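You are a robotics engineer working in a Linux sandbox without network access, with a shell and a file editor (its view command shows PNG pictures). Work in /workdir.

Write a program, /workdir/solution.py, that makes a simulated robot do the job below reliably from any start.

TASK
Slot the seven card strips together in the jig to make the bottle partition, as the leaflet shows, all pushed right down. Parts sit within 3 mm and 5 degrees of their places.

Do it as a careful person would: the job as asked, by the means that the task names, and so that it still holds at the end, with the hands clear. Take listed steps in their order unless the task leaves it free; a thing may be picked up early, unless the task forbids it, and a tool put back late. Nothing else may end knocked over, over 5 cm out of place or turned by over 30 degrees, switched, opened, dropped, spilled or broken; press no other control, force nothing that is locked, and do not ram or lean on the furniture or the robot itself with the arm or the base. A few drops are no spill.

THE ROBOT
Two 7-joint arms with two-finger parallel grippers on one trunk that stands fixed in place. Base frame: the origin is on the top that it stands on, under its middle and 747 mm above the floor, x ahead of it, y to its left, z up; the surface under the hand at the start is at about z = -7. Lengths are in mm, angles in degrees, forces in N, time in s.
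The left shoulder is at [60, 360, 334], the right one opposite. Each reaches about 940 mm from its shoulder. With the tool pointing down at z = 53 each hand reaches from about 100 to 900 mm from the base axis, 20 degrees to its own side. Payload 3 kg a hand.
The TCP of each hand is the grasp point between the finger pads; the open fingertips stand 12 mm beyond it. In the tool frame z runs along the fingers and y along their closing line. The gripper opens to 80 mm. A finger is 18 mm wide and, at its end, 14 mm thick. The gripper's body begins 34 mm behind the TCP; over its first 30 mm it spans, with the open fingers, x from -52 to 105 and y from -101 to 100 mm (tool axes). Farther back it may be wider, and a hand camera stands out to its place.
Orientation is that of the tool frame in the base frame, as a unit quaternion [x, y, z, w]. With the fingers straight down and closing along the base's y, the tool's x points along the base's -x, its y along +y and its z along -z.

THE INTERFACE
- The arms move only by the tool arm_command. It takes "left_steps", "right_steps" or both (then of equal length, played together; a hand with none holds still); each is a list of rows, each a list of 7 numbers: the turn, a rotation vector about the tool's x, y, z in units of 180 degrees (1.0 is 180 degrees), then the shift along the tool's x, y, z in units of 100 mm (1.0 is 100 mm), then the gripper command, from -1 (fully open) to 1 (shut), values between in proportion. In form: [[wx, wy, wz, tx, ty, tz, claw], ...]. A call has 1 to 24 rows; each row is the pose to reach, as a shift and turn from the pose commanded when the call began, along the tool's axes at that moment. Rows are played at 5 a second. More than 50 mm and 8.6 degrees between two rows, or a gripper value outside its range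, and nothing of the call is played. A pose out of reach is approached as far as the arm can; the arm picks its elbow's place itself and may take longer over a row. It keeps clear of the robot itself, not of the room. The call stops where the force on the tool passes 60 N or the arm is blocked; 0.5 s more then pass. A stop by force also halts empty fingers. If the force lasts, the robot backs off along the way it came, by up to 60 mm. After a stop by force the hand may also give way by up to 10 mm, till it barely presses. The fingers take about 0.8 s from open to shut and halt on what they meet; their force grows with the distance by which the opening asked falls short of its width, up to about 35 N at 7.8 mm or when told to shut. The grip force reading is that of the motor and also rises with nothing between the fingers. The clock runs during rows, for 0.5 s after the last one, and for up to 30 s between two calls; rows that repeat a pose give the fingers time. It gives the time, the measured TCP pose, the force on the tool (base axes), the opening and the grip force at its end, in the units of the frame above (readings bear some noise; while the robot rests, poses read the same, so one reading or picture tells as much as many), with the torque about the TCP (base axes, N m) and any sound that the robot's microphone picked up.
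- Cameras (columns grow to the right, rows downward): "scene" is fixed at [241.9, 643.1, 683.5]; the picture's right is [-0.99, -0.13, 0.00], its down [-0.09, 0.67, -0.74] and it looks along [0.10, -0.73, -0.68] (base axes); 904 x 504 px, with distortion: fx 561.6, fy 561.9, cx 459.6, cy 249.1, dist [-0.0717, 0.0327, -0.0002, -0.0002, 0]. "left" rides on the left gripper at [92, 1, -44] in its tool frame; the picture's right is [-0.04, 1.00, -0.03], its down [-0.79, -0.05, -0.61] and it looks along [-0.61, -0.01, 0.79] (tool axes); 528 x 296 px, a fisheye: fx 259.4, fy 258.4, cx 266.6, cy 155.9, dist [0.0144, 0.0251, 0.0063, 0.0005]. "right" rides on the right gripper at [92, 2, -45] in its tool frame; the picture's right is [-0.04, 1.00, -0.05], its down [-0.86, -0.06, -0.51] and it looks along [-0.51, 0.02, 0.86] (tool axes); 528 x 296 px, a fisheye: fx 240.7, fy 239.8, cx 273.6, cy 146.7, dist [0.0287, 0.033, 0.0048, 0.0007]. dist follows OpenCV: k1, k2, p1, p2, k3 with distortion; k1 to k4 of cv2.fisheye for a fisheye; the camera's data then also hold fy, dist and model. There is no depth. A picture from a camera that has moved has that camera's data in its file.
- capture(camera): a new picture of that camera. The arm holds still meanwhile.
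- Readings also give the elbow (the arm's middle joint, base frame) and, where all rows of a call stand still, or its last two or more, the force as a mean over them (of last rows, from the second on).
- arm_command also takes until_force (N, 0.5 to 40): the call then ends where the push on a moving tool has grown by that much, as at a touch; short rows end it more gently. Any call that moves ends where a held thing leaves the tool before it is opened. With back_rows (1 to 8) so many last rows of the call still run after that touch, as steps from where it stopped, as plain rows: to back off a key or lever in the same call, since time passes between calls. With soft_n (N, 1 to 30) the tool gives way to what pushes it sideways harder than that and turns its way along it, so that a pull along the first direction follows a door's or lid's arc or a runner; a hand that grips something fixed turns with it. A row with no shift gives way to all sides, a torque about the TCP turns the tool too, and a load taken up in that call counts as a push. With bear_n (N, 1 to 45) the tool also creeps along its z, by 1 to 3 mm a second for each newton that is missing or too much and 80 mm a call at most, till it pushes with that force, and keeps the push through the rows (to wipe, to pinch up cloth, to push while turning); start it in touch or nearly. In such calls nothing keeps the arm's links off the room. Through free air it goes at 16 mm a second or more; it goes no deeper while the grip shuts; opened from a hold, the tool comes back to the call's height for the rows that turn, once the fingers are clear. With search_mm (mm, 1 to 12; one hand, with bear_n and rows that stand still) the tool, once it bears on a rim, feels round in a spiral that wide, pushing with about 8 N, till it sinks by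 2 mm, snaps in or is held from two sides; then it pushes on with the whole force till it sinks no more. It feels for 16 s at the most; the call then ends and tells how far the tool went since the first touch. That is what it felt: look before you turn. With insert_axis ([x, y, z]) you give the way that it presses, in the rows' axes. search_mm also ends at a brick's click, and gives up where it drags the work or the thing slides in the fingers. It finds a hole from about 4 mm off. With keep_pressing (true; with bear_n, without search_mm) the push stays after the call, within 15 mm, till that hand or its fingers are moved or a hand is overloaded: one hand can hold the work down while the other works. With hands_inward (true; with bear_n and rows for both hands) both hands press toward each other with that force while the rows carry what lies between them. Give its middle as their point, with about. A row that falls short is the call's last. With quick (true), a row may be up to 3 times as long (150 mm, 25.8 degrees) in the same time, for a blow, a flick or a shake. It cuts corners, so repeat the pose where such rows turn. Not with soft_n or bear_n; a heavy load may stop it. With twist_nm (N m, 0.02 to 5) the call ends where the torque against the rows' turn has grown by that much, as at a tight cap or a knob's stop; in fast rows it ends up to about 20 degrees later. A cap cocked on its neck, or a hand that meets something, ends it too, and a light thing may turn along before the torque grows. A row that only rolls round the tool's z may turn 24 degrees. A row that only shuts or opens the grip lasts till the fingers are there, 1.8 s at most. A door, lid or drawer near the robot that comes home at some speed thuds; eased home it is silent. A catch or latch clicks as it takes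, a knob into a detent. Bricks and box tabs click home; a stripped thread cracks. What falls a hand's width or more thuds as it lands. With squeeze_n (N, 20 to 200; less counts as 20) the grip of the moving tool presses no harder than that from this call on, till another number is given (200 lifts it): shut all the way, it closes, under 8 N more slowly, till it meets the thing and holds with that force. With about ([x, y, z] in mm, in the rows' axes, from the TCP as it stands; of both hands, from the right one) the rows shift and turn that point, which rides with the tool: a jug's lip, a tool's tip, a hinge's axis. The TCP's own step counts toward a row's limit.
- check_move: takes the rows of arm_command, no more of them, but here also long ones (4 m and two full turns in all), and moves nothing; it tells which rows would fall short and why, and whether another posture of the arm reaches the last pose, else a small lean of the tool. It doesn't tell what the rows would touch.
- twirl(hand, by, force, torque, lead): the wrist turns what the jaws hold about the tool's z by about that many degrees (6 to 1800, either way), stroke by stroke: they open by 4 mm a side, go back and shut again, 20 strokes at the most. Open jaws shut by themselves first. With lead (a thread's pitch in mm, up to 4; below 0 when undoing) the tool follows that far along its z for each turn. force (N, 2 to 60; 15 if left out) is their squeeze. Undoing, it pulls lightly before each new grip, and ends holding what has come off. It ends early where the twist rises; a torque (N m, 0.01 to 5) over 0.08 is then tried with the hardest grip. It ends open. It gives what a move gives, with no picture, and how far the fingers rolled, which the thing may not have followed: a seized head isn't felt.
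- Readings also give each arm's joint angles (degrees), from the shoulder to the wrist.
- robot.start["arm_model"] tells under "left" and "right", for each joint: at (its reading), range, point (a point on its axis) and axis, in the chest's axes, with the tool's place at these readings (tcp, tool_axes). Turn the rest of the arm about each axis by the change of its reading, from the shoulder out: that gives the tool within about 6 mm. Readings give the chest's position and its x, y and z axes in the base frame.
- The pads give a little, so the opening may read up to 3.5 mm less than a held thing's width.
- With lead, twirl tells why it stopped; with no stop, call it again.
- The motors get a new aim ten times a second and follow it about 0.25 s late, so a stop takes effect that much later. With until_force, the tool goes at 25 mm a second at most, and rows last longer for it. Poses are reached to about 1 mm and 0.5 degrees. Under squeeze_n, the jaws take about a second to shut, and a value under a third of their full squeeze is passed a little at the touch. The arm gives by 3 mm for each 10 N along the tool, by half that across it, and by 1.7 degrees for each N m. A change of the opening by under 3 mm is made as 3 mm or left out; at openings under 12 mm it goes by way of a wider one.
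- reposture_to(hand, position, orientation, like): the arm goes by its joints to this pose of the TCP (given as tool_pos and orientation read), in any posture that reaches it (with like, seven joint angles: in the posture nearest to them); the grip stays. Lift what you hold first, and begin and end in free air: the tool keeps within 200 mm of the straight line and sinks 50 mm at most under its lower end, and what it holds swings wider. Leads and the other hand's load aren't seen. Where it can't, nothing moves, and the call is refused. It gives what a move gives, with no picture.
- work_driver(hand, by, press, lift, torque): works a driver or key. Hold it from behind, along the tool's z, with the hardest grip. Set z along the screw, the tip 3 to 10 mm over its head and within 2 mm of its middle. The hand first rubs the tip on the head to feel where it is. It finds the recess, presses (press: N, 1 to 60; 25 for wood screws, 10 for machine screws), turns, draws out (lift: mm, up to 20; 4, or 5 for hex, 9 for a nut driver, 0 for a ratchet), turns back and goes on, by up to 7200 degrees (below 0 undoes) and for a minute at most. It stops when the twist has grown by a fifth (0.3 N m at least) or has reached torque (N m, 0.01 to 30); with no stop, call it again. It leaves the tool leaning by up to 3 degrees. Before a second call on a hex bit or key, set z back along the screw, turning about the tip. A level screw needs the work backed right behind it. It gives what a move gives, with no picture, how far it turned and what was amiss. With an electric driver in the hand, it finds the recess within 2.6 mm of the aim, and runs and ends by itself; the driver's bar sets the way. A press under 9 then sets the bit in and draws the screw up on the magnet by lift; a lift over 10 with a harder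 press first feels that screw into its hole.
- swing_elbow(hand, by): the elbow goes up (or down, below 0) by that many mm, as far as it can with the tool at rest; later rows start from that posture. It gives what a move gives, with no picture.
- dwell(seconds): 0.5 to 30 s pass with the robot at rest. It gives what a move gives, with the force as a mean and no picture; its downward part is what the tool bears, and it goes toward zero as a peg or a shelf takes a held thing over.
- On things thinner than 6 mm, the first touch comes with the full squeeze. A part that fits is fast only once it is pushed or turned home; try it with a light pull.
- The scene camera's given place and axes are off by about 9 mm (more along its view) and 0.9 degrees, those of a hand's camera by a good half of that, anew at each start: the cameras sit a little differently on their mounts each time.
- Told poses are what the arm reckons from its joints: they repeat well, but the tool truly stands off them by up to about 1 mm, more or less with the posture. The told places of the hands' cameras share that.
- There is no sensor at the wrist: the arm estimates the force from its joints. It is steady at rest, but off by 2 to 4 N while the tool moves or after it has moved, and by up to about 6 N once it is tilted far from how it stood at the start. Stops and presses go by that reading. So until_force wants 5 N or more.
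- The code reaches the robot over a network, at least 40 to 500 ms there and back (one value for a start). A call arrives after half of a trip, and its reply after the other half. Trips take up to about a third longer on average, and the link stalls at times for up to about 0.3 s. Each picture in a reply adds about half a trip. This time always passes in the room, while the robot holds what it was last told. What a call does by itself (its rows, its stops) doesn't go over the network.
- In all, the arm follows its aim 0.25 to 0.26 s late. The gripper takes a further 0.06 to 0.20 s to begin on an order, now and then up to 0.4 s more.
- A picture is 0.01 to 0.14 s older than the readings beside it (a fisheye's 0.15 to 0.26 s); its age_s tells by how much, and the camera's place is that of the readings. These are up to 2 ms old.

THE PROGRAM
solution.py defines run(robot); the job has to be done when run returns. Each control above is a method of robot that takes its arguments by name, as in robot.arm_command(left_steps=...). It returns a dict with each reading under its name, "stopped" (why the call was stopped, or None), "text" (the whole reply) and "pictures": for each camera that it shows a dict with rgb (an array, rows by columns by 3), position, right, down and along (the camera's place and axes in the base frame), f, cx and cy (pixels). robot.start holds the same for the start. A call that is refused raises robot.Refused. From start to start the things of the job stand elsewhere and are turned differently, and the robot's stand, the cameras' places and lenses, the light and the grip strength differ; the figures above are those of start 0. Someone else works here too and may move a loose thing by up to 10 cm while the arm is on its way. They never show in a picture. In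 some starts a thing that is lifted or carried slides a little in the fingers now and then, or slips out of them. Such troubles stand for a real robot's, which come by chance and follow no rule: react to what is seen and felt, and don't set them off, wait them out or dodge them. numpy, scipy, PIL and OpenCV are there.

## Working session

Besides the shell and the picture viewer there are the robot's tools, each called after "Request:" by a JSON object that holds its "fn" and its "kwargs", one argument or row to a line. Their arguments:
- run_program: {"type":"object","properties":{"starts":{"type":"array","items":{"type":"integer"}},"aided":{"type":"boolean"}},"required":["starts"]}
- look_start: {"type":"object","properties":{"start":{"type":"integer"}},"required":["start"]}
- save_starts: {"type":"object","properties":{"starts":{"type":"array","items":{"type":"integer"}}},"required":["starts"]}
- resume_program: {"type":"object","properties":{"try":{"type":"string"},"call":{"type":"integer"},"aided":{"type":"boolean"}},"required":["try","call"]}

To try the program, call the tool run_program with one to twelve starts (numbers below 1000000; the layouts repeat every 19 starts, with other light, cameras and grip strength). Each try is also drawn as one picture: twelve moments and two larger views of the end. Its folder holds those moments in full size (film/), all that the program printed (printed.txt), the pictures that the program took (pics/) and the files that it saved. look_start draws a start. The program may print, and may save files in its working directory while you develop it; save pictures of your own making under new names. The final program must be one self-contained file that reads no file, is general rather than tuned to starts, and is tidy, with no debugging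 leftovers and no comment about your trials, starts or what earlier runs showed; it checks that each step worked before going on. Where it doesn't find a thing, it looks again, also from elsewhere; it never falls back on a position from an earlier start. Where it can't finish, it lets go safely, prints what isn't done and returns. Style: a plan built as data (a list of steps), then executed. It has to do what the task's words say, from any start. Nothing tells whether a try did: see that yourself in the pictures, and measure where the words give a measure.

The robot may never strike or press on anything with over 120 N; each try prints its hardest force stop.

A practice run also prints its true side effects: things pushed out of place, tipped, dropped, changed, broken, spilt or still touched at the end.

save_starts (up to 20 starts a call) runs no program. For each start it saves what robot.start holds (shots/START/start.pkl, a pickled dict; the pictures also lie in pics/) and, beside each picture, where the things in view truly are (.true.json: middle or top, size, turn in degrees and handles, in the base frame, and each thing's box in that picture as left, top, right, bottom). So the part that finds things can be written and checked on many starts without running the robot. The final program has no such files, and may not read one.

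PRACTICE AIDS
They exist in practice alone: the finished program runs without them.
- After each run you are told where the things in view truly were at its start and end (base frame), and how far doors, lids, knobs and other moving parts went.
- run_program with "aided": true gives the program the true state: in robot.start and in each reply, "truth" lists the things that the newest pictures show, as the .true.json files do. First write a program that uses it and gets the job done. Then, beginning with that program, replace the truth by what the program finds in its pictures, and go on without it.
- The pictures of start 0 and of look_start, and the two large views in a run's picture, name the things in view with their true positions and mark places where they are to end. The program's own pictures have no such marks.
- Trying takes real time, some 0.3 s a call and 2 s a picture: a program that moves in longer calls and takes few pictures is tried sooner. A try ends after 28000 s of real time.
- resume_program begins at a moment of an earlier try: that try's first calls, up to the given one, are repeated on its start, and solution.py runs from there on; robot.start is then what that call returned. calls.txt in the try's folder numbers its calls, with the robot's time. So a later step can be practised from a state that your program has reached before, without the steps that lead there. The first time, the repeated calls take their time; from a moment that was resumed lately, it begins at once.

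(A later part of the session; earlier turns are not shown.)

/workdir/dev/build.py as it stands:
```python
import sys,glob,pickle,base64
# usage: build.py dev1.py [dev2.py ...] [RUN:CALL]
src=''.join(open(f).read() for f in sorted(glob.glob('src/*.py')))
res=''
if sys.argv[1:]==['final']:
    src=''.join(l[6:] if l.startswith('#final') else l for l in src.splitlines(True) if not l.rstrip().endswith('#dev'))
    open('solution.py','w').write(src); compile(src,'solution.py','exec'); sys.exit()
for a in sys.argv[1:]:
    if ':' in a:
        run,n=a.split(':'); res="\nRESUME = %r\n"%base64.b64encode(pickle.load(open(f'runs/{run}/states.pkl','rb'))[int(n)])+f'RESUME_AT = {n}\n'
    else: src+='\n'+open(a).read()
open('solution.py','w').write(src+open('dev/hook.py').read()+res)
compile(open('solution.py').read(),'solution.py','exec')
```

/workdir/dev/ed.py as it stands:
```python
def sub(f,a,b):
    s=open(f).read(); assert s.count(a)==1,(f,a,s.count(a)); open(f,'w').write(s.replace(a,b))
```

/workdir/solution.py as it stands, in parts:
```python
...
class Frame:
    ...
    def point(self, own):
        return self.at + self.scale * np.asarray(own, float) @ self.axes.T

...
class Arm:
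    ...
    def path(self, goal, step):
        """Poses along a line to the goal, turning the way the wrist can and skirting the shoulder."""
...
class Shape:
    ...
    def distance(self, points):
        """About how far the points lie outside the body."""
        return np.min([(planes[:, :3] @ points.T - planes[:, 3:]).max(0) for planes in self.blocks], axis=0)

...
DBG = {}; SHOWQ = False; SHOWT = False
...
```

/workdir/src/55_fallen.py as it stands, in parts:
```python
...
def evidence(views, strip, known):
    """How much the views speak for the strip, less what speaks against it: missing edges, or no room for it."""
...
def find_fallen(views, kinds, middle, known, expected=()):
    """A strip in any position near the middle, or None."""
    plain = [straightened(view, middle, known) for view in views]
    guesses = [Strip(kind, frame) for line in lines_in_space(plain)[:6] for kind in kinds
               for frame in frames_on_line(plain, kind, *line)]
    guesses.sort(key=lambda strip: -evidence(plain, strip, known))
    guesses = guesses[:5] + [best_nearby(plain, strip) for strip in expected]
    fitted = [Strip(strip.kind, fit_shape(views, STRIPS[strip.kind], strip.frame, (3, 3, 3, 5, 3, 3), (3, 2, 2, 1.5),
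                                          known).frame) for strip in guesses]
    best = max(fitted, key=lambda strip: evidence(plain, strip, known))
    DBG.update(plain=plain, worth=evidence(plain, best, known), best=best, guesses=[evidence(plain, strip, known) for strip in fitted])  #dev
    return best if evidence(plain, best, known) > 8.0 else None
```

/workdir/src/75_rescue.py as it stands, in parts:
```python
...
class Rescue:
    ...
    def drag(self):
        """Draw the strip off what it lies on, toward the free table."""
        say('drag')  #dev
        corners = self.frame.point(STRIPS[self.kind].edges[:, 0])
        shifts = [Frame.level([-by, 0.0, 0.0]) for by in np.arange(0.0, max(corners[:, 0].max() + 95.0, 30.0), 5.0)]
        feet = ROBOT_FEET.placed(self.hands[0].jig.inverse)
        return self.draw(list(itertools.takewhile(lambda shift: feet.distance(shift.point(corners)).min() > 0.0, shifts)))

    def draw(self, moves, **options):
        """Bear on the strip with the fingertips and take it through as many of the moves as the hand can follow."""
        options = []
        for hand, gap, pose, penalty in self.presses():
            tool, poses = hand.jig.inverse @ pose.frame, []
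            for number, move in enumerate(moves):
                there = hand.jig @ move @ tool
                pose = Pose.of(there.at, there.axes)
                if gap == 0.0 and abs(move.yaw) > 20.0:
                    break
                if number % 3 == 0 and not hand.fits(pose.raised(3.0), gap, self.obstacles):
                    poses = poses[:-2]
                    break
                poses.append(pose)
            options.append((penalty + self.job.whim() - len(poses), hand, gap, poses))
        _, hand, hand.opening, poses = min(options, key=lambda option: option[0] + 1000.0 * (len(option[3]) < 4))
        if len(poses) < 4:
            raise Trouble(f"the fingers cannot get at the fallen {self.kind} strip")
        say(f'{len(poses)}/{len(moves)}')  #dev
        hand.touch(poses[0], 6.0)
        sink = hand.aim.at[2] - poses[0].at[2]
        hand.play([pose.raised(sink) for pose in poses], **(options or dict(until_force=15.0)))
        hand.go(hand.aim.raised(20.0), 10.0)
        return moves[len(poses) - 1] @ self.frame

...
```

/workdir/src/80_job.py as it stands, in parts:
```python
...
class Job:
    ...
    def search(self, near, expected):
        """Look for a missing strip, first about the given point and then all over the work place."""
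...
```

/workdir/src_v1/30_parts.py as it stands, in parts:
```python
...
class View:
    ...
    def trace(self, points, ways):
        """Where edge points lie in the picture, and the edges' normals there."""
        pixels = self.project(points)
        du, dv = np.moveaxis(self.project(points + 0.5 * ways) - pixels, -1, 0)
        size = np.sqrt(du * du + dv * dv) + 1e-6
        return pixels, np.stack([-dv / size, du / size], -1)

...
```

View /workdir/start0/pics/000_scene.png

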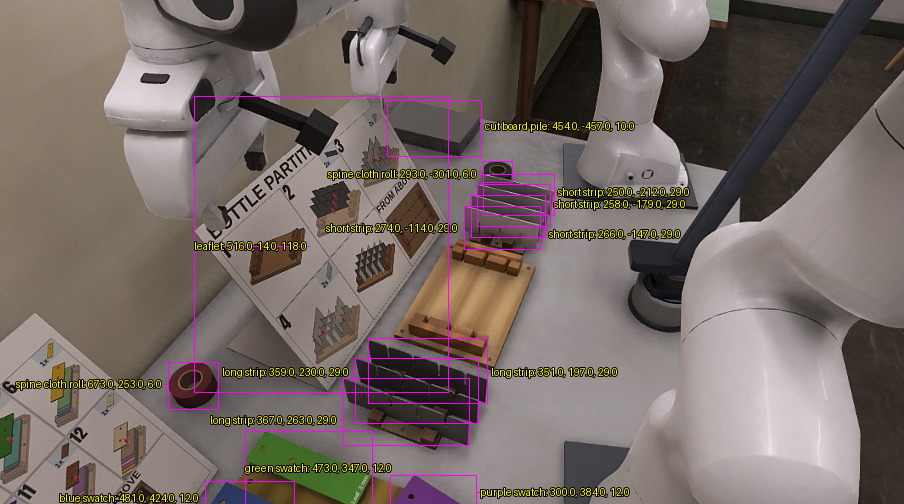

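```bash
cd /workdir && python3 - <<'E'
import sys; sys.path.insert(0,'dev')
from ed import sub
f='src/75_rescue.py'
sub(f,"    def draw(self, moves, **options):","    def draw(self, moves, **manner):")
sub(f,"**(options or dict(until_force=15.0)))","**manner)")
sub(f,"        return self.draw(list(itertools.takewhile(lambda shift: feet.distance(shift.point(corners)).min() > 0.0, shifts)))",
"        free = itertools.takewhile(lambda shift: feet.distance(shift.point(corners)).min() > 0.0, shifts)\n        return self.draw(list(free), until_force=15.0)")
f='src/55_fallen.py'
sub(f,"    best = max(fitted, key=lambda strip: evidence(plain, strip, known))\n","    best = max(fitted, key=lambda strip: evidence(plain, strip, known), default=None)\n")
sub(f,"    DBG.update(plain=plain, worth=evidence(plain, best, known),","    DBG.update(plain=plain, worth=best and evidence(plain, best, known),")
sub(f,"    return best if evidence(plain, best, known) > 8.0 else None","    return best if best and evidence(plain, best, known) > 8.0 else None")
E
python3 dev/build.py final && wc solution.py
```

```text
 1568  9114 76635 solution.py
```

Request:
{"fn": "run_program", "kwargs": {
  "starts": [42,43]
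}}

```text
start 42: the program ran to its end; ended at 673 s after 400 calls; force stops 0; side effects: none; picture: runs/053_start42/film.png
truly, at the start (base frame, mm): long strip middle [339.0, 132.0, 31.0], turned 5.0 degrees; long strip middle [342.0, 100.0, 31.0], turned 5.0 degrees; long strip middle [345.0, 68.0, 31.0], turned 5.0 degrees; short strip middle [373.0, -255.0, 31.0], turned 5.0 degrees; short strip middle [376.0, -287.0, 31.0], turned 5.0 degrees; short strip middle [359.0, -321.0, 31.0], turned 5.0 degrees; short strip middle [382.0, -351.0, 31.0], turned 5.0 degrees; spine cloth roll middle [439.0, -422.0, 8.0], turned 99.0 degrees; cut board pile middle [675.0, -444.0, 55.0], turned 12.0 degrees; leaflet middle [617.0, -85.0, 131.0], turned -94.0 degrees; spine cloth roll middle [619.0, 187.0, 8.0], turned -49.0 degrees; green swatch middle [404.0, 252.0, 16.0], turned -84.0 degrees
truly, at the end (base frame, mm): long strip middle [324.0, -102.0, 35.0], turned -85.0 degrees; long strip middle [360.0, -99.0, 35.0], turned -85.0 degrees; long strip middle [395.0, -95.0, 35.0], turned -85.0 degrees; short strip middle [358.0, -81.0, 35.0], turned 5.0 degrees; short strip middle [361.0, -116.0, 35.0], turned -175.0 degrees; short strip middle [355.0, -45.0, 35.0], turned 5.0 degrees; short strip middle [364.0, -152.0, 35.0], turned 5.0 degrees; leaflet middle [587.0, 503.0, 131.0], turned -85.0 degrees; title cover middle [203.0, 557.0, 16.0], turned -85.0 degrees; orange swatch middle [389.0, 401.0, 16.0], turned -81.0 degrees; spine cloth roll middle [439.0, -422.0, 8.0], turned 99.0 degrees; red swatch middle [246.0, 386.0, 16.0], turned -85.0 degrees; blue swatch middle [395.0, 323.0, 16.0], turned -85.0 degrees; cut board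 pile middle [675.0, -444.0, 55.0], turned 12.0 degrees
The partition is made, with all seven strips right down.

start 43: the program ran to its end; ended at 440 s after 251 calls; force stops 2, the hardest at 92 N; side effects: none; picture: runs/053_start43/film.png
truly, at the start (base frame, mm): long strip middle [303.0, -166.0, 28.0], turned 13.0 degrees; long strip middle [305.0, -200.0, 28.0], turned 14.0 degrees; long strip middle [318.0, -232.0, 28.0], turned 13.0 degrees; short strip middle [392.0, -544.0, 28.0], turned 13.0 degrees; short strip middle [399.0, -577.0, 28.0], turned 13.0 degrees; short strip middle [407.0, -610.0, 28.0], turned 13.0 degrees; short strip middle [415.0, -642.0, 28.0], turned 13.0 degrees; spine cloth roll middle [506.0, -112.0, 5.0], turned -117.0 degrees; leaflet middle [595.0, -411.0, 131.0], turned -79.0 degrees; green swatch middle [351.0, -52.0, 11.0], turned -66.0 degrees; blue swatch middle [331.0, 29.0, 11.0], turned -77.0 degrees; leaflet middle [494.0, 235.0, 131.0], turned -77.0 degrees; orange swatch middle [335.0, 108.0, 11.0], turned -77.0 degrees; spine cloth roll middle [488.0, -736.0, 5.0], turned -126.0 degrees
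truly, at the end (base frame, mm): long strip middle [393.0, -385.0, 32.0], turned -77.0 degrees; long strip middle [357.0, -394.0, 32.0], turned -77.0 degrees; long strip middle [320.0, -402.0, 32.0], turned -77.0 degrees; short strip middle [392.0, -544.0, 28.0], turned 13.0 degrees; short strip middle [399.0, -577.0, 28.0], turned 13.0 degrees; short strip middle [407.0, -610.0, 28.0], turned 13.0 degrees; short strip middle [352.0, -375.0, 32.0], turned 13.0 degrees; leaflet middle [595.0, -411.0, 131.0], turned -79.0 degrees; spine cloth roll middle [488.0, -736.0, 5.0], turned -126.0 degrees
Setback: the right arm was stopped: the held thing left the tool; the commanded pose is now the measured one.
Stopped: the left arm does not reach [ 293. -321.  350.].
Not done: push the inner left short strip right down; slot in the inner right short strip; push the inner right short strip right down; check that all strips so far are right down; slot in the outer left short strip; push the outer left short strip right down; slot in the outer right short strip; push the outer right short strip right down; check that all strips so far are right down; take the hands clear.
```

```bash
cd /workdir && ls runs/053_start43 && grep -n -i "stop" runs/053_start43/calls.txt | cut -c1-400 | head; tail -40 runs/053_start43/calls.txt | cut -c1-200
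```

```text
calls.txt
film
film.png
pics
printed.txt
solution.py
212 360.0 s arm_command
213 362.1 s arm_command
214 363.7 s arm_command
215 365.6 s arm_command
216 367.5 s arm_command
217 370.4 s arm_command
218 372.7 s arm_command
219 374.9 s arm_command
220 377.2 s arm_command
221 379.5 s arm_command
222 381.7 s arm_command
223 384.0 s arm_command
224 386.3 s arm_command
225 388.6 s arm_command
226 390.8 s arm_command
227 393.1 s arm_command
228 395.4 s arm_command
229 397.6 s arm_command
230 399.9 s arm_command
231 402.2 s arm_command
232 403.3 s arm_command
233 405.3 s arm_command
234 407.0 s arm_command
235 408.3 s arm_command
236 412.9 s arm_command
237 414.3 s arm_command
238 415.7 s arm_command
239 416.9 s arm_command
240 418.0 s arm_command
241 419.1 s arm_command
242 421.3 s arm_command
243 423.4 s arm_command
244 428.1 s arm_command
245 429.4 s arm_command
246 430.2 s arm_command
247 431.1 s arm_command
248 435.9 s arm_command
249 437.4 s arm_command
250 438.5 s arm_command
251 439.5 s arm_command
```

View /workdir/runs/053_start43/film.png

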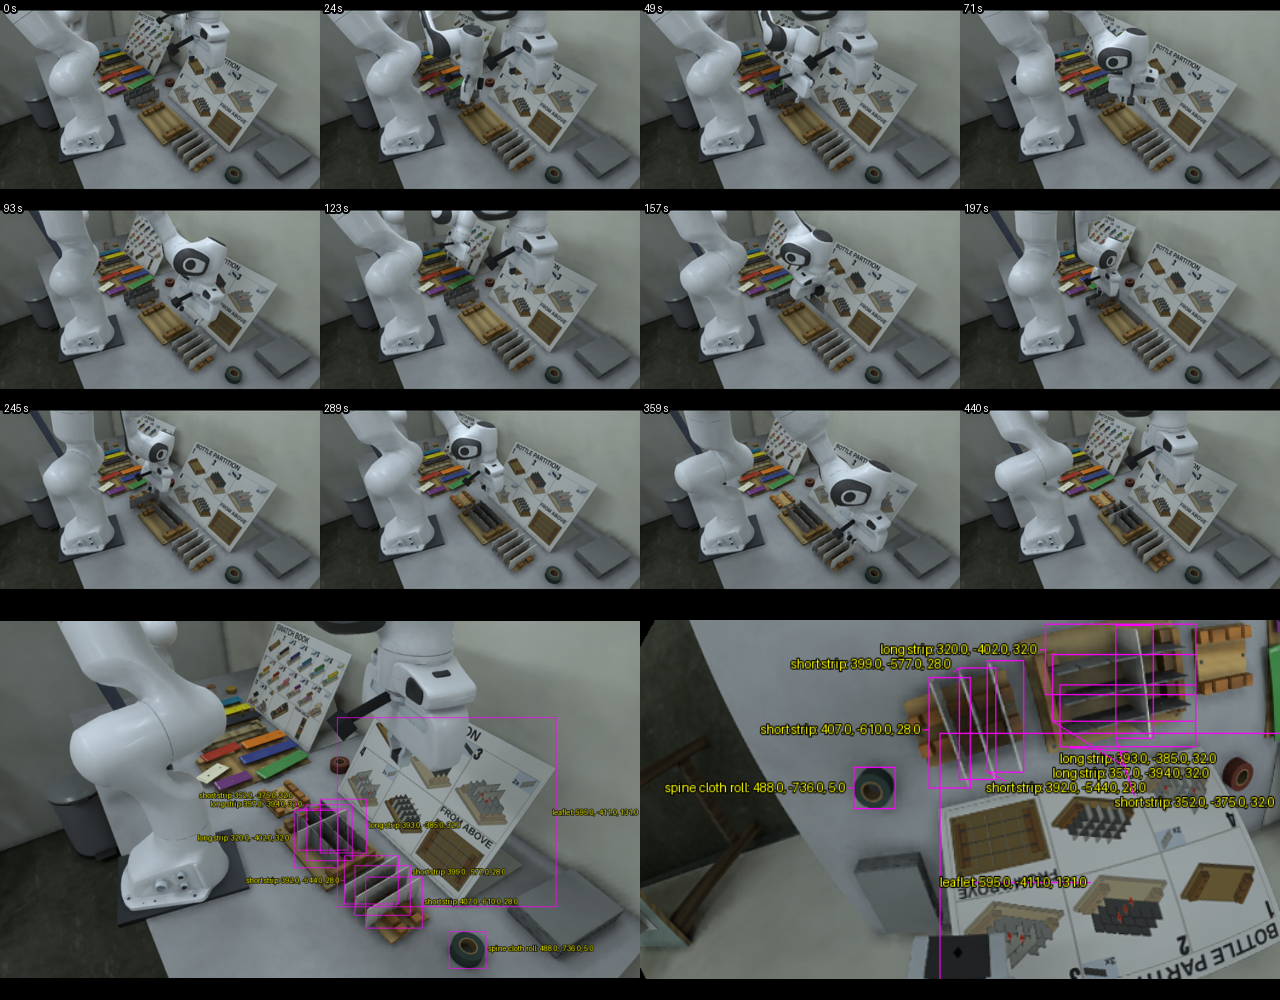

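```bash
cd /workdir && cp solution.py old/final_v1.py && python3 dev/build.py
```

```text
(no output)
```

Request:
{"fn": "run_program", "kwargs": {
  "starts": [43],
  "aided": true
}}

```text
start 43: the program ran to its end; ended at 804 s after 443 calls; force stops 4, the hardest at 104 N; side effects: none; picture: runs/054_start43/film.png
truly, at the start (base frame, mm): long strip middle [303.0, -166.0, 28.0], turned 13.0 degrees; long strip middle [305.0, -200.0, 28.0], turned 14.0 degrees; long strip middle [318.0, -232.0, 28.0], turned 13.0 degrees; short strip middle [392.0, -544.0, 28.0], turned 13.0 degrees; short strip middle [399.0, -577.0, 28.0], turned 13.0 degrees; short strip middle [407.0, -610.0, 28.0], turned 13.0 degrees; short strip middle [415.0, -642.0, 28.0], turned 13.0 degrees; spine cloth roll middle [506.0, -112.0, 5.0], turned -117.0 degrees; leaflet middle [595.0, -411.0, 131.0], turned -79.0 degrees; green swatch middle [351.0, -52.0, 11.0], turned -66.0 degrees; blue swatch middle [331.0, 29.0, 11.0], turned -77.0 degrees; leaflet middle [494.0, 235.0, 131.0], turned -77.0 degrees; orange swatch middle [335.0, 108.0, 11.0], turned -77.0 degrees; spine cloth roll middle [488.0, -736.0, 5.0], turned -126.0 degrees
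truly, at the end (base frame, mm): long strip middle [393.0, -385.0, 32.0], turned -77.0 degrees; long strip middle [356.0, -394.0, 32.0], turned -77.0 degrees; long strip middle [320.0, -402.0, 32.0], turned -77.0 degrees; short strip middle [370.0, -449.0, 32.0], turned 14.0 degrees; short strip middle [344.0, -338.0, 32.0], turned 13.0 degrees; short strip middle [361.0, -412.0, 32.0], turned 13.0 degrees; short strip middle [352.0, -375.0, 32.0], turned 13.0 degrees; leaflet middle [595.0, -411.0, 131.0], turned -79.0 degrees; spine cloth roll middle [488.0, -736.0, 5.0], turned -126.0 degrees
lR-0.5 lR-0.8 lR-0.4 sR0.5 p1.0,0.2,0.5 Setback: a short strip slid in the fingers.
sR-0.0 p0.3,0.6,0.2 sR-0.6 p0.8,0.7,0.6 sR8.3 p2.1,1.2,0.6 The partition is made, with all seven strips right down.

END l38,0,29/0 l0,0,29/0 l-37,0,29/2 s1,-57,29/0 s1,57,29/1 s1,-19,29/0 s0,19,29/0
real 997 cpu 22
```

```bash
cd /workdir && grep -n -B3 -A3 "STOP" runs/054_start43/trace.txt | grep -v until_ | grep -B3 -A3 STOP | cut -c1-260 | head -80
```

```text
259-204 t361 arm r [19.1 19.2 105.1] h0.1 p10.2 b-0.1 F[-2.7 -0.5 -1.1] g14.1   
260-   # CHECKPOINT 204 push the inner left short strip right down
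261-205 t362 arm r [-0.5 18.6 105.2] h0.0 p-0.1 b0.1 F[0.4 0.9 -0.3] g0.0   
262:206 t367 arm r [0.2 18.6 69.3] h0.0 p-0.1 b-0.0 F[1.5 0.8 2.8] g0.0 in[1.4 0.1 -39.7] t1 until=7.0 STOP  the force on the tool changed by as muc 
263:207 t368 arm r [0.8 18.4 69.3] h0.1 p0.9 b0.4 F[-1.6 0.5 2.1] g0.0 in[0.4 -0.7 -40.7] t1 bear_=38.0 STOP  the force on the tool passed its limit  ['stops so far: 1, the hardest at 104 N']
264:208 t370 arm r [-0.3 19.4 68.7] h0.4 p1.1 b0.2 F[-0.8 -1.8 1.8] g0.0 in[0.8 -0.5 -40.1] t1 bear_=38.0 STOP  the force on the tool passed its limit  ['stops so far: 2, the hardest at 104 N']
265-209 t371 arm r [-1.7 19.9 84.9] h0.2 p1.0 b0.3 F[0.7 -1.5 -2.0] g0.0 in[2.2 -1.0 -56.3] t1   
266-210 t372 arm r [-0.9 19.3 85.0] h0.2 p0.6 b-0.0 F[0.3 -0.7 -2.0] g0.0 in[1.5 -0.3 -56.4] t1   
267-211 t374 arm r [-38.4 19.6 84.7] h0.2 p0.4 b0.5 F[-0.2 0.9 0.8] g0.0 in[1.6 -19.7 -56.1] t2   
268:212 t377 arm r [-38.9 18.9 68.6] h0.4 p0.4 b0.4 F[-1.7 0.5 0.9] g0.0 in[2.0 -19.0 -40.0] t2 until=7.0 STOP  the force on the tool changed by as muc 
269-213 t379 arm r [-38.9 18.8 67.9] h-0.2 p0.2 b-0.3 F[-9.8 5.3 39.1] g0.0 in[2.2 -18.9 -39.3] t2 bear_=38.0  
270-214 t380 arm r [-38.8 19.5 86.1] h-0.3 p0.3 b-0.2 F[-0.7 1.7 0.1] g0.0 in[2.1 -19.6 -57.5] t2   
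271-215 t382 arm r [-37.2 18.8 80.8] h-0.3 p-0.3 b-0.0 F[-0.8 1.4 1.5] g0.0 in[0.5 -18.9 -52.2] t2   
272-216 t383 arm r [38.3 18.7 81.4] h0.0 p-0.1 b-0.1 F[-0.2 -2.0 0.6] g0.0 in[-0.1 -18.9 -52.8] t0   
273:217 t386 arm r [38.0 18.9 68.6] h0.0 p-0.2 b-0.1 F[-1.1 0.2 1.3] g0.0 in[0.2 -19.0 -40.0] t0 until=7.0 STOP  the force on the tool changed by as muc 
274-218 t388 arm r [38.1 18.8 68.2] h0.0 p-0.2 b-0.0 F[-6.6 5.8 38.1] g0.0 in[0.1 -19.0 -39.6] t0 bear_=38.0  
275-219 t389 arm r [38.4 19.1 83.1] h0.0 p-0.2 b-0.1 F[0.2 -0.0 -0.9] g0.0 in[-0.2 -19.3 -54.5] t0   
276-   # CHECKPOINT 219 slot in the inner right short strip
--
291-233 t409 arm r [19.6 -221.7 41.6] h-0.1 p9.9 b-0.0 F[0.9 -0.9 -0.2] g2.0 in[-18.9 0.2 -17.0] t0   
292-234 t410 arm r [19.6 -222.0 61.1] h-0.2 p9.9 b0.1 F[-0.4 -0.3 0.0] g2.0 in[-19.0 0.5 -16.5] t0   
293-235 t412 arm r [19.0 -222.1 131.5] h-0.1 p9.8 b-0.0 F[0.8 -1.5 -2.4] g1.1 in[-10.1 0.7 -40.9] t30   
294:236 t415 arm r [19.7 -221.6 95.1] h0.3 p9.9 b0.0 F[-0.4 -0.4 2.0] g1.1 in[-9.8 0.1 -41.5] t29 until=8.0 STOP  the force on the tool changed by as muc 
295-237 t417 arm r [19.6 -221.6 95.1] h0.3 p9.9 b0.0 F[-0.6 -0.4 1.3] g14.1 NEWs[32.4 -221.7 24.6] y0 t0   
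296-   # CHECKPOINT 237 trouble
297-238 t418 arm r [18.8 -221.1 104.9] h0.3 p9.9 b0.0 F[-1.1 -1.3 0.3] g14.1   
--
368-292 t516 arm r [17.9 -18.8 104.6] h-0.2 p10.1 b0.2 F[-1.8 -0.3 -1.6] g14.1   
369-   # CHECKPOINT 292 push the inner right short strip right down
370-293 t517 arm r [-0.4 -19.0 105.0] h-0.1 p0.1 b0.2 F[0.2 0.1 2.0] g0.0   
371:294 t522 arm r [-0.5 -19.1 68.5] h-0.1 p-0.2 b-0.0 F[-0.7 -1.4 1.7] g0.0 in[1.3 -0.1 -39.9] t0 until=7.0 STOP  the force on the tool changed by as muc 
372-295 t524 arm r [-0.1 -19.2 68.0] h0.1 p0.1 b-0.2 F[-13.5 -1.4 38.5] g0.0 in[0.9 0.1 -39.4] t1 bear_=38.0  
373-296 t526 arm r [0.0 -18.7 83.7] h0.2 p0.1 b0.1 F[-1.2 -0.8 -1.1] g0.0 in[0.8 -0.5 -55.1] t0   
374-297 t528 arm r [-38.1 -19.1 83.8] h0.1 p0.1 b0.1 F[-0.4 -0.1 1.4] g0.0 in[1.3 19.0 -55.2] t3   
375:298 t531 arm r [-37.1 -19.3 68.6] h0.2 p0.1 b0.1 F[-0.8 -2.2 2.4] g0.0 in[0.4 19.2 -40.0] t3 until=7.0 STOP  the force on the tool changed by as muc 
376:299 t532 arm r [-35.5 -19.8 68.3] h0.5 p0.1 b0.0 F[-0.4 -1.7 1.8] g1.5 in[-1.2 19.7 -39.7] t3 bear_=38.0 STOP  the force on the tool passed its limit  ['stops so far: 3, the hardest at 104 N']
377-300 t533 arm r [-36.7 -18.6 83.1] h0.4 p0.2 b0.0 F[-1.8 -0.2 -0.1] g0.0 in[0.0 18.5 -54.5] t3   
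378-301 t535 arm r [38.5 -19.0 82.8] h0.4 p0.2 b0.0 F[-1.6 0.2 1.0] g0.0 in[-0.2 18.8 -54.2] t0   
379:302 t537 arm r [38.0 -18.6 68.4] h0.4 p0.1 b0.0 F[-1.1 1.7 1.5] g0.0 in[0.2 18.5 -39.8] t0 until=7.0 STOP  the force on the tool changed by as muc 
380-303 t540 arm r [38.2 -19.1 67.9] h0.0 p0.1 b0.1 F[-9.2 6.0 39.2] g0.0 in[-0.1 18.9 -39.3] t0 bear_=38.0  
381-304 t541 arm r [38.0 -19.7 87.5] h-0.2 p0.1 b0.0 F[-0.6 -0.1 0.0] g0.0 in[0.1 19.5 -58.9] t0   
382-305 t542 arm r [37.8 -18.7 81.6] h-0.2 p0.1 b0.0 F[-0.3 0.7 1.6] g0.0 in[0.3 18.5 -53.0] t0   
--
450-351 t628 arm l [-0.5 56.8 115.9] h-135.0 p-0.1 b-0.1 F[-1.0 -0.3 -0.4] g0.0   
451-352 t629 arm l [-0.3 56.9 116.2] h-135.0 p-0.1 b-0.1 F[-0.9 -0.3 -0.3] g0.0   
452-353 t633 arm l [0.6 56.4 76.6] h-135.0 p-0.1 b-0.1 F[1.3 -0.0 0.5] g0.0 in[-0.1 -0.9 -48.0] t0 until=7.0  
453:354 t636 arm l [0.3 56.1 68.8] h-135.0 p-0.1 b-0.1 F[1.0 -0.1 0.9] g0.0 in[-1.1 0.0 -40.2] t1 until=7.0 STOP  the force on the tool changed by as muc 
454-355 t638 arm l [0.1 54.9 68.4] h-135.0 p0.1 b0.5 F[-0.4 18.0 37.9] g0.0 in[-1.2 -0.2 -39.8] t1 bear_=38.0  
455-356 t639 arm l [-0.4 56.5 73.3] h-135.0 p0.2 b0.1 F[1.4 -0.3 0.1] g0.0 in[-0.4 1.3 -44.7] t1   
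456-357 t641 arm l [-0.2 56.7 81.7] h-134.9 p0.2 b0.1 F[1.2 -0.9 -0.9] g0.0 in[-0.2 1.3 -53.1] t1   
--
460-361 t648 arm l [-37.8 56.7 74.4] h-135.0 p-0.2 b0.0 F[0.2 -0.5 0.5] g0.0 in[-26.7 27.9 -45.8] t2   
461-362 t649 arm l [-37.7 56.4 82.4] h-135.0 p0.3 b-0.1 F[0.4 -0.1 0.2] g0.0 in[-26.9 27.6 -53.8] t2   
462-363 t651 arm l [38.2 56.9 81.9] h-135.0 p0.4 b-0.2 F[0.3 1.0 1.0] g0.0 in[27.2 -25.7 -53.3] t2   
463:364 t654 arm l [38.2 56.2 68.5] h-135.0 p-0.1 b-0.1 F[-0.2 1.0 2.6] g0.0 in[26.6 -26.2 -39.9] t1 until=7.0 STOP  the force on the tool changed by as muc 
464-365 t656 arm l [38.3 56.2 68.2] h-135.0 p-0.2 b0.1 F[-4.2 22.3 37.5] g0.0 in[26.7 -26.3 -39.6] t1 bear_=38.0  
465-366 t657 arm l [38.1 56.7 74.4] h-134.9 p-0.2 b-0.1 F[0.4 0.2 0.3] g0.0 in[26.9 -25.8 -45.8] t1   
466-367 t658 arm l [37.3 56.1 81.2] h-135.0 p0.4 b-0.2 F[0.7 1.7 0.1] g0.0 in[26.0 -25.7 -52.6] t1   
--
534-411 t746 arm r [18.1 -57.1 113.7] h-0.1 p0.2 b-0.3 F[0.3 -0.6 0.0] g14.1   
535-   # CHECKPOINT 411 push the outer right short strip right down
536-412 t747 arm r [0.3 -57.4 113.2] h-0.1 p0.2 b-0.3 F[1.8 -0.2 0.7] g0.0   
537:413 t751 arm r [0.2 -57.1 80.9] h-0.2 p0.2 b-0.3 F[-0.6 0.1 0.9] g0.0 in[2.9 -0.6 -41.3] t6 NEWl[1.1 -0.7 28.6] y89 t2 until=7.0 STOP  the force on the tool changed by as muc 
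538-414 t753 arm r [-2.3 -57.1 70.4] h0.1 p0.7 b0.2 F[-20.6 0.6 38.5] g0.0 in[4.4 -0.3 -39.8] t2 bear_=38.0  
539-415 t756 arm r [-2.3 -57.7 70.3] h0.0 p0.7 b0.2 F[-20.3 1.5 37.7] g0.0 in[4.5 0.2 -39.7] t2 bear_=38.0  
540-416 t758 arm r [-2.5 -57.7 70.0] h0.0 p0.7 b0.2 F[-19.1 2.1 33.6] g0.0 in[4.7 0.2 -39.4] t2 bear_=38.0  
--
542-418 t762 arm r [-0.1 -57.0 111.8] h0.2 p-0.0 b0.3 F[-0.5 -1.3 -0.4] g0.0 NEWs[1.2 -57.2 30.6] y0 t2   
543-419 t763 arm r [0.1 -56.3 106.1] h0.2 p-0.0 b0.3 F[-0.0 -0.1 1.6] g0.0   
544-420 t764 arm r [-37.9 -56.5 106.1] h0.0 p0.0 b-0.2 F[0.0 1.4 0.6] g0.0   
545:421 t769 arm r [-37.4 -57.3 71.7] h0.0 p0.0 b-0.2 F[0.2 -1.9 3.1] g0.0 in[38.5 0.1 -41.1] t1 until=7.0 STOP  the force on the tool changed by as muc 
546:422 t770 arm r [-37.2 -56.8 68.9] h0.2 p0.7 b0.1 F[-1.6 0.9 3.7] g0.9 in[37.4 -0.4 -40.3] t1 bear_=38.0 STOP  the force on the tool passed its limit  ['stops so far: 4, the hardest at 104 N']
547-423 t772 arm r [-38.6 -56.0 90.3] h0.1 p0.7 b-0.1 F[-2.8 -0.4 -2.3] g0.0 NEWs[1.2 -57.2 28.6] y0 t1   
548-424 t773 arm r [-38.5 -56.4 89.2] h0.1 p0.7 b-0.3 F[-2.1 -0.4 -1.7] g0.0   
549-425 t774 arm r [37.4 -56.6 89.4] h0.0 p0.2 b-0.1 F[-2.1 -2.1 -0.9] g0.0   
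550:426 t778 arm r [36.9 -56.8 68.7] h0.0 p0.2 b-0.1 F[-2.2 -3.7 0.9] g0.0 in[-35.7 -0.4 -40.1] t1 until=7.0 STOP  the force on the tool changed by as muc 
551-427 t780 arm r [37.1 -57.0 68.2] h0.0 p0.0 b0.0 F[-12.8 -1.9 38.0] g0.2 in[-35.9 -0.2 -39.6] t1 bear_=38.0  
552-428 t782 arm r [37.5 -56.9 86.2] h0.0 p0.0 b-0.1 F[-1.0 -2.3 -0.6] g0.0 in[-36.3 -0.3 -57.6] t0   
553-429 t783 arm r [37.6 -56.9 82.7] h0.0 p0.0 b-0.1 F[-0.0 -1.0 0.8] g0.0 in[-36.5 -0.4 -54.1] t0   
```

```bash
cd /workdir && python3 - <<'E'
import glob,re,collections
C=collections.Counter()
for f in sorted(glob.glob('runs/*/trace.txt')):
    for l in open(f):
        m=re.search(r' h(-?[\d.]+) .*bear_=(\d+)',l)
        if m and int(m[2])>=25:
            h=round(float(m[1])/45)*45%180
            st='passed its limit' in l
            C[(f.split('/')[1][:3],h,int(m[2]),st)]+=1
            if st: print(f,l[:220].strip())
for k in sorted(C): print(k,C[k])
E
```

```text
runs/054_start43/trace.txt 207 t368 arm r [0.8 18.4 69.3] h0.1 p0.9 b0.4 F[-1.6 0.5 2.1] g0.0 in[0.4 -0.7 -40.7] t1 bear_=38.0 STOP  the force on the tool passed its limit  ['stops so far: 1, the hardest at 104 N']
runs/054_start43/trace.txt 208 t370 arm r [-0.3 19.4 68.7] h0.4 p1.1 b0.2 F[-0.8 -1.8 1.8] g0.0 in[0.8 -0.5 -40.1] t1 bear_=38.0 STOP  the force on the tool passed its limit  ['stops so far: 2, the hardest at 104 N']
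runs/054_start43/trace.txt 299 t532 arm r [-35.5 -19.8 68.3] h0.5 p0.1 b0.0 F[-0.4 -1.7 1.8] g1.5 in[-1.2 19.7 -39.7] t3 bear_=38.0 STOP  the force on the tool passed its limit  ['stops so far: 3, the hardest at 104 N']
runs/054_start43/trace.txt 422 t770 arm r [-37.2 -56.8 68.9] h0.2 p0.7 b0.1 F[-1.6 0.9 3.7] g0.9 in[37.4 -0.4 -40.3] t1 bear_=38.0 STOP  the force on the tool passed its limit  ['stops so far: 4, the hardest at 104 N']
('027', 0, 35, False) 12
('054', 0, 38, False) 9
('054', 0, 38, True) 4
('054', 45, 38, False) 3
```

```bash
cd /workdir && grep -h -B2 -A1 "bear_=35" runs/027*/trace.txt | cut -c1-220 | head -50; grep -n "bear_n" dev/*.py old/*.py src_v1/*.py | cut -c1-200 | head -30; sed -n 425,452p runs/054_start43/trace.txt | cut -c1-200
```

```text
486 t888 arm l [-0.3 19.0 80.1] h0.1 p0.0 b0.1 F[0.8 1.3 -0.9] g0.0 in[1.0 -0.4 -50.6] t0   
487 t891 arm l [0.2 18.8 69.2] h0.1 p0.0 b0.1 F[0.3 -2.1 -1.0] g0.0 in[0.5 -0.2 -40.7] t1 until=6.0 STOP  the force on the tool changed by as muc 
488 t894 arm l [0.8 18.1 67.6] h0.1 p-0.3 b0.0 F[-7.7 3.6 34.9] g0.0 in[-1.0 -0.4 -39.1] t0 bear_=35  
489 t895 arm l [-1.0 19.9 70.3] h0.1 p0.0 b0.1 F[-0.8 0.7 -2.8] g0.0 in[0.8 -1.3 -41.8] t0   
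--
492 t899 arm l [0.2 -18.7 79.7] h-0.3 p0.1 b-0.3 F[0.1 0.2 -1.6] g0.0 in[-0.6 -0.7 -48.2] t1   
493 t902 arm l [-0.2 -19.3 70.7] h-0.3 p0.1 b-0.3 F[1.0 0.7 -1.1] g0.0 in[-0.1 -0.1 -40.2] t1 until=6.0 STOP  the force on the tool changed by as muc 
494 t905 arm l [0.6 -19.7 68.0] h-0.2 p-0.0 b-0.5 F[-6.5 5.8 34.6] g0.0 in[0.1 0.3 -39.5] t2 bear_=35  
495 t906 arm l [-0.8 -17.8 68.7] h0.3 p-0.1 b0.2 F[0.8 0.8 -2.1] g0.0 in[1.5 -1.6 -40.2] t1   
--
498 t910 arm l [-0.4 56.5 80.4] h0.1 p-0.2 b0.0 F[1.3 -0.3 -2.1] g0.0 in[0.2 -0.9 -50.9] t1   
499 t913 arm l [0.6 56.1 68.4] h0.1 p-0.1 b0.0 F[2.0 0.5 -2.1] g0.0 in[-0.7 -0.4 -39.9] t0 until=6.0 STOP  the force on the tool changed by as muc 
500 t916 arm l [1.0 56.0 67.7] h0.1 p-0.3 b0.0 F[-7.2 5.0 36.5] g0.0 in[-1.1 -0.4 -39.2] t0 bear_=35  
501 t917 arm l [-1.1 57.2 69.6] h0.0 p0.2 b0.1 F[2.5 0.2 -2.6] g0.0 in[1.0 -1.6 -41.1] t0   
--
504 t922 arm l [-0.2 -56.6 80.1] h-0.3 p0.1 b-0.1 F[-1.5 1.2 -2.5] g0.0 in[0.7 -0.9 -48.6] t0   
505 t924 arm l [0.9 -56.4 70.9] h0.3 p0.1 b-0.1 F[0.7 2.2 -0.5] g0.0 in[-0.4 -1.0 -40.4] t1 until=6.0 STOP  the force on the tool changed by as muc 
506 t927 arm l [0.9 -57.6 68.1] h0.1 p-0.0 b-0.1 F[-6.3 9.6 34.3] g0.0 in[-0.3 0.2 -39.6] t1 bear_=35  
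507 t928 arm l [-1.1 -55.6 68.7] h-0.3 p-0.0 b-0.1 F[-0.6 2.7 0.8] g0.0 in[1.7 -1.8 -40.2] t1   
--
517 t942 arm l [-37.8 18.8 79.0] h0.1 p-0.1 b0.1 F[-1.0 0.4 -1.0] g0.0 in[0.4 -19.1 -50.5] t3   
518 t945 arm l [-37.5 18.8 68.2] h0.1 p-0.1 b0.1 F[0.3 -1.2 -1.9] g0.0 in[0.1 -19.1 -39.7] t2 until=6.0 STOP  the force on the tool changed by as muc 
519 t948 arm l [-37.1 18.6 67.8] h0.0 p-0.1 b-0.1 F[-9.1 5.8 35.5] g0.0 in[-0.3 -18.9 -39.3] t2 bear_=35  
520 t949 arm l [-38.7 19.4 71.2] h0.1 p0.1 b-0.2 F[0.0 -0.3 -2.7] g0.0 in[1.3 -19.7 -42.7] t2   
--
523 t953 arm l [38.0 18.5 80.2] h0.0 p-0.2 b0.0 F[-0.0 0.5 -3.6] g0.0 in[-0.2 -19.0 -51.7] t1   
524 t956 arm l [37.6 18.2 68.4] h0.0 p-0.2 b0.0 F[-0.3 1.7 -1.4] g0.0 in[0.1 -18.7 -39.9] t1 until=6.0 STOP  the force on the tool changed by as muc 
525 t959 arm l [38.5 17.9 67.6] h-0.1 p-0.5 b0.0 F[-9.6 6.3 35.7] g0.0 in[-0.7 -18.4 -39.1] t1 bear_=35  
526 t960 arm l [37.4 19.8 68.8] h0.0 p0.3 b0.1 F[-0.7 1.2 -1.6] g0.0 in[0.3 -20.3 -40.3] t1   
--
529 t964 arm l [-37.7 -19.1 79.5] h-0.1 p-0.3 b0.0 F[0.9 1.2 -2.0] g0.0 in[0.3 18.8 -51.0] t2   
530 t967 arm l [-38.6 -19.8 68.7] h-0.1 p-0.3 b0.0 F[0.2 -0.8 0.2] g0.0 in[1.2 19.5 -40.2] t2 until=6.0 STOP  the force on the tool changed by as muc 
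531 t970 arm l [-37.4 -20.1 67.8] h-0.1 p-0.2 b-0.2 F[-5.6 2.3 33.2] g0.0 in[0.1 19.8 -39.3] t2 bear_=35  
532 t972 arm l [-39.1 -17.6 69.6] h0.0 p0.2 b-0.0 F[-0.8 -1.8 -2.1] g0.0 in[1.7 17.3 -41.1] t2   
--
535 t976 arm l [38.4 -19.4 79.6] h0.0 p0.2 b-0.0 F[0.2 0.9 -1.7] g0.0 in[-0.6 18.9 -51.1] t1   
536 t979 arm l [38.2 -19.3 68.1] h0.0 p0.2 b-0.0 F[-0.1 0.1 -0.6] g0.0 in[-0.4 18.8 -39.6] t1 until=6.0 STOP  the force on the tool changed by as muc 
537 t982 arm l [38.9 -19.4 67.7] h-0.1 p-0.2 b-0.2 F[-8.9 5.8 33.9] g0.0 in[-1.2 18.9 -39.2] t0 bear_=35  
538 t983 arm l [37.0 -18.2 68.2] h0.0 p-0.1 b-0.1 F[0.1 -1.0 -3.1] g0.0 in[0.8 17.7 -39.7] t1   
--
541 t987 arm l [-37.5 57.0 79.9] h-0.1 p-0.1 b-0.1 F[0.4 0.7 -0.9] g0.0 in[37.4 -1.3 -51.4] t0   
542 t990 arm l [-37.5 56.6 68.3] h0.0 p-0.1 b-0.1 F[1.3 2.9 -0.9] g0.0 in[37.4 -0.9 -39.8] t0 until=6.0 STOP  the force on the tool changed by as muc 
543 t993 arm l [-37.2 56.1 67.9] h-0.1 p-0.2 b0.2 F[-7.9 7.4 34.6] g0.0 in[37.1 -0.4 -39.4] t0 bear_=35  
544 t994 arm l [-38.1 56.8 72.0] h-0.1 p0.0 b0.3 F[1.7 1.9 -2.5] g0.0 in[38.0 -1.1 -43.5] t1   
--
547 t999 arm l [37.6 57.1 79.6] h0.0 p0.2 b-0.2 F[1.4 2.4 -0.6] g0.0 in[-37.7 -1.4 -51.1] t1   
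548 t1002 arm l [38.1 56.5 68.0] h-0.1 p-0.2 b0.0 F[1.6 0.9 -0.7] g0.0 in[-38.2 -0.9 -39.5] t1 until=6.0 STOP  the force on the tool changed by as muc 
549 t1004 arm l [38.6 56.2 67.5] h-0.2 p-0.5 b-0.1 F[-7.5 4.9 35.0] g0.0 in[-38.7 -0.7 -39.0] t1 bear_=35  
550 t1006 arm l [36.3 57.2 69.7] h0.0 p-0.2 b0.0 F[0.8 0.9 -1.8] g0.0 in[-36.4 -1.5 -41.2] t1   
--
dev/x2.py:22:            r = robot.arm_command(**{h.side+'_steps': rows}, bear_n=5); h.read(r); h.aim = line.at_height(h.pose.at[2]-1.5)
dev/x2.py:27:            r = robot.arm_command(**{h.side+'_steps': [[0]*6+[1]]*3}, bear_n=8, search_mm=3); h.read(r); h.aim = h.pose
dev/x5.py:23:                hand.play([hand.aim]*10,bear_n=force)
dev/x7.py:15:    hand.play([Pose(a.at+d*k,a.heading+turn_by*k) for k in [0,0,*np.linspace(0,1,rows),1]],bear_n=7)
dev/x8h.py:11:    r=hand.play(P,bear_n=n,insert_axis=list(map(float,hand.aim.axes.T@way(t)))); print(r or '',t,'%.0f'%-(hand.force@way(t)),end=',')
old/final_v1.py:884:            self.sway(flush.at_height(self.aim.at[2]), np.array([0.0, reach]), bear_n=force)
old/final_v1.py:897:        self.play([self.aim] * 3, bear_n=force)
old/final_v1.py:1147:            if hand.play(poses, **(dict(bear_n=push, insert_axis=inward.tolist()) if push else {})):
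old/final_v1.py:1263:        return self.draw([frame @ lying.inverse for frame in route], bear_n=9.0)
src_v1/60_hand.py:73:            self.sway(flush.at_height(self.aim.at[2]), np.array([0.0, reach]), bear_n=force)
   # down 32.2 0
336 t594 arm r [20.7 56.5 69.1] h0.1 p10.2 b0.0 F[-0.5 -0.9 12.8] g2.0 in[-19.6 0.3 -15.5] t2   
   # down 24.3 0
337 t596 arm r [20.8 56.7 66.2] h0.1 p10.3 b0.0 F[-1.7 1.3 14.5] g2.0 in[-19.6 0.1 -15.6] t2   
   # down 21.4 0
338 t598 arm r [21.5 56.2 62.4] h-0.1 p10.1 b0.1 F[0.0 -0.3 10.3] g2.0 in[-20.3 0.5 -15.8] t2   
   # down 17.6 0
339 t600 arm r [21.5 56.5 59.0] h0.1 p10.2 b0.1 F[0.9 -1.9 10.9] g2.0 in[-20.3 0.3 -15.4] t2   
   # down 14.2 0
340 t603 arm r [21.2 57.0 53.2] h0.1 p10.1 b0.0 F[1.8 -2.2 13.2] g2.0 in[-20.0 -0.2 -15.6] t2   
   # down 8.4 0
341 t605 arm r [21.3 56.8 47.9] h0.1 p10.0 b0.1 F[2.3 -3.4 13.3] g2.0 in[-20.1 0.0 -15.3] t2   
   # down 3.1 0
342 t607 arm r [20.5 56.7 45.4] h0.2 p9.1 b0.0 F[-5.8 0.8 30.0] g2.0 in[-20.3 0.4 -15.8] t1   
   # down 0.6 0
343 t610 arm r [20.6 56.4 44.2] h0.2 p8.4 b-0.1 F[-10.0 2.2 42.5] g2.0 in[-19.4 0.4 -15.6] t1   
   # down -0.6 0
344 t611 arm r [20.6 56.9 44.7] h0.2 p9.2 b-0.1 F[2.9 -1.9 -2.2] g2.0 in[-19.5 -0.1 -15.1] t1   
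345 t612 arm r [20.5 57.3 44.7] h0.1 p9.2 b0.0 F[-1.5 -1.9 -0.5] g14.1 NEWs[0.2 57.0 28.6] y0 t0   
346 t614 arm r [18.8 56.6 104.5] h0.1 p10.3 b0.3 F[-2.4 -0.2 -0.6] g14.1   
   # CHECKPOINT 346 push the outer left short strip right down
347 t616 arm r [20.0 56.6 346.0] h0.1 p10.1 b0.3 F[-2.9 -0.5 -1.7] g14.1   
348 t619 arm r [-13.2 -198.1 346.7] h-13.0 p0.0 b-0.1 F[-0.9 -0.2 0.8] g14.1   
349 t624 arm l [28.2 201.7 344.3] h-118.9 p0.5 b-0.2 F[0.7 1.5 1.1] g0.0   
350 t625 arm l [-5.6 89.9 345.6] h-135.1 p0.3 b0.2 F[1.2 0.1 2.0] g0.0   
351 t628 arm l [-0.5 56.8 115.9] h-135.0 p-0.1 b-0.1 F[-1.0 -0.3 -0.4] g0.0   
352 t629 arm l [-0.3 56.9 116.2] h-135.0 p-0.1 b-0.1 F[-0.9 -0.3 -0.3] g0.0   
353 t633 arm l [0.6 56.4 76.6] h-135.0 p-0.1 b-0.1 F[1.3 -0.0 0.5] g0.0 in[-0.1 -0.9 -48.0] t0 until=7.0  
```

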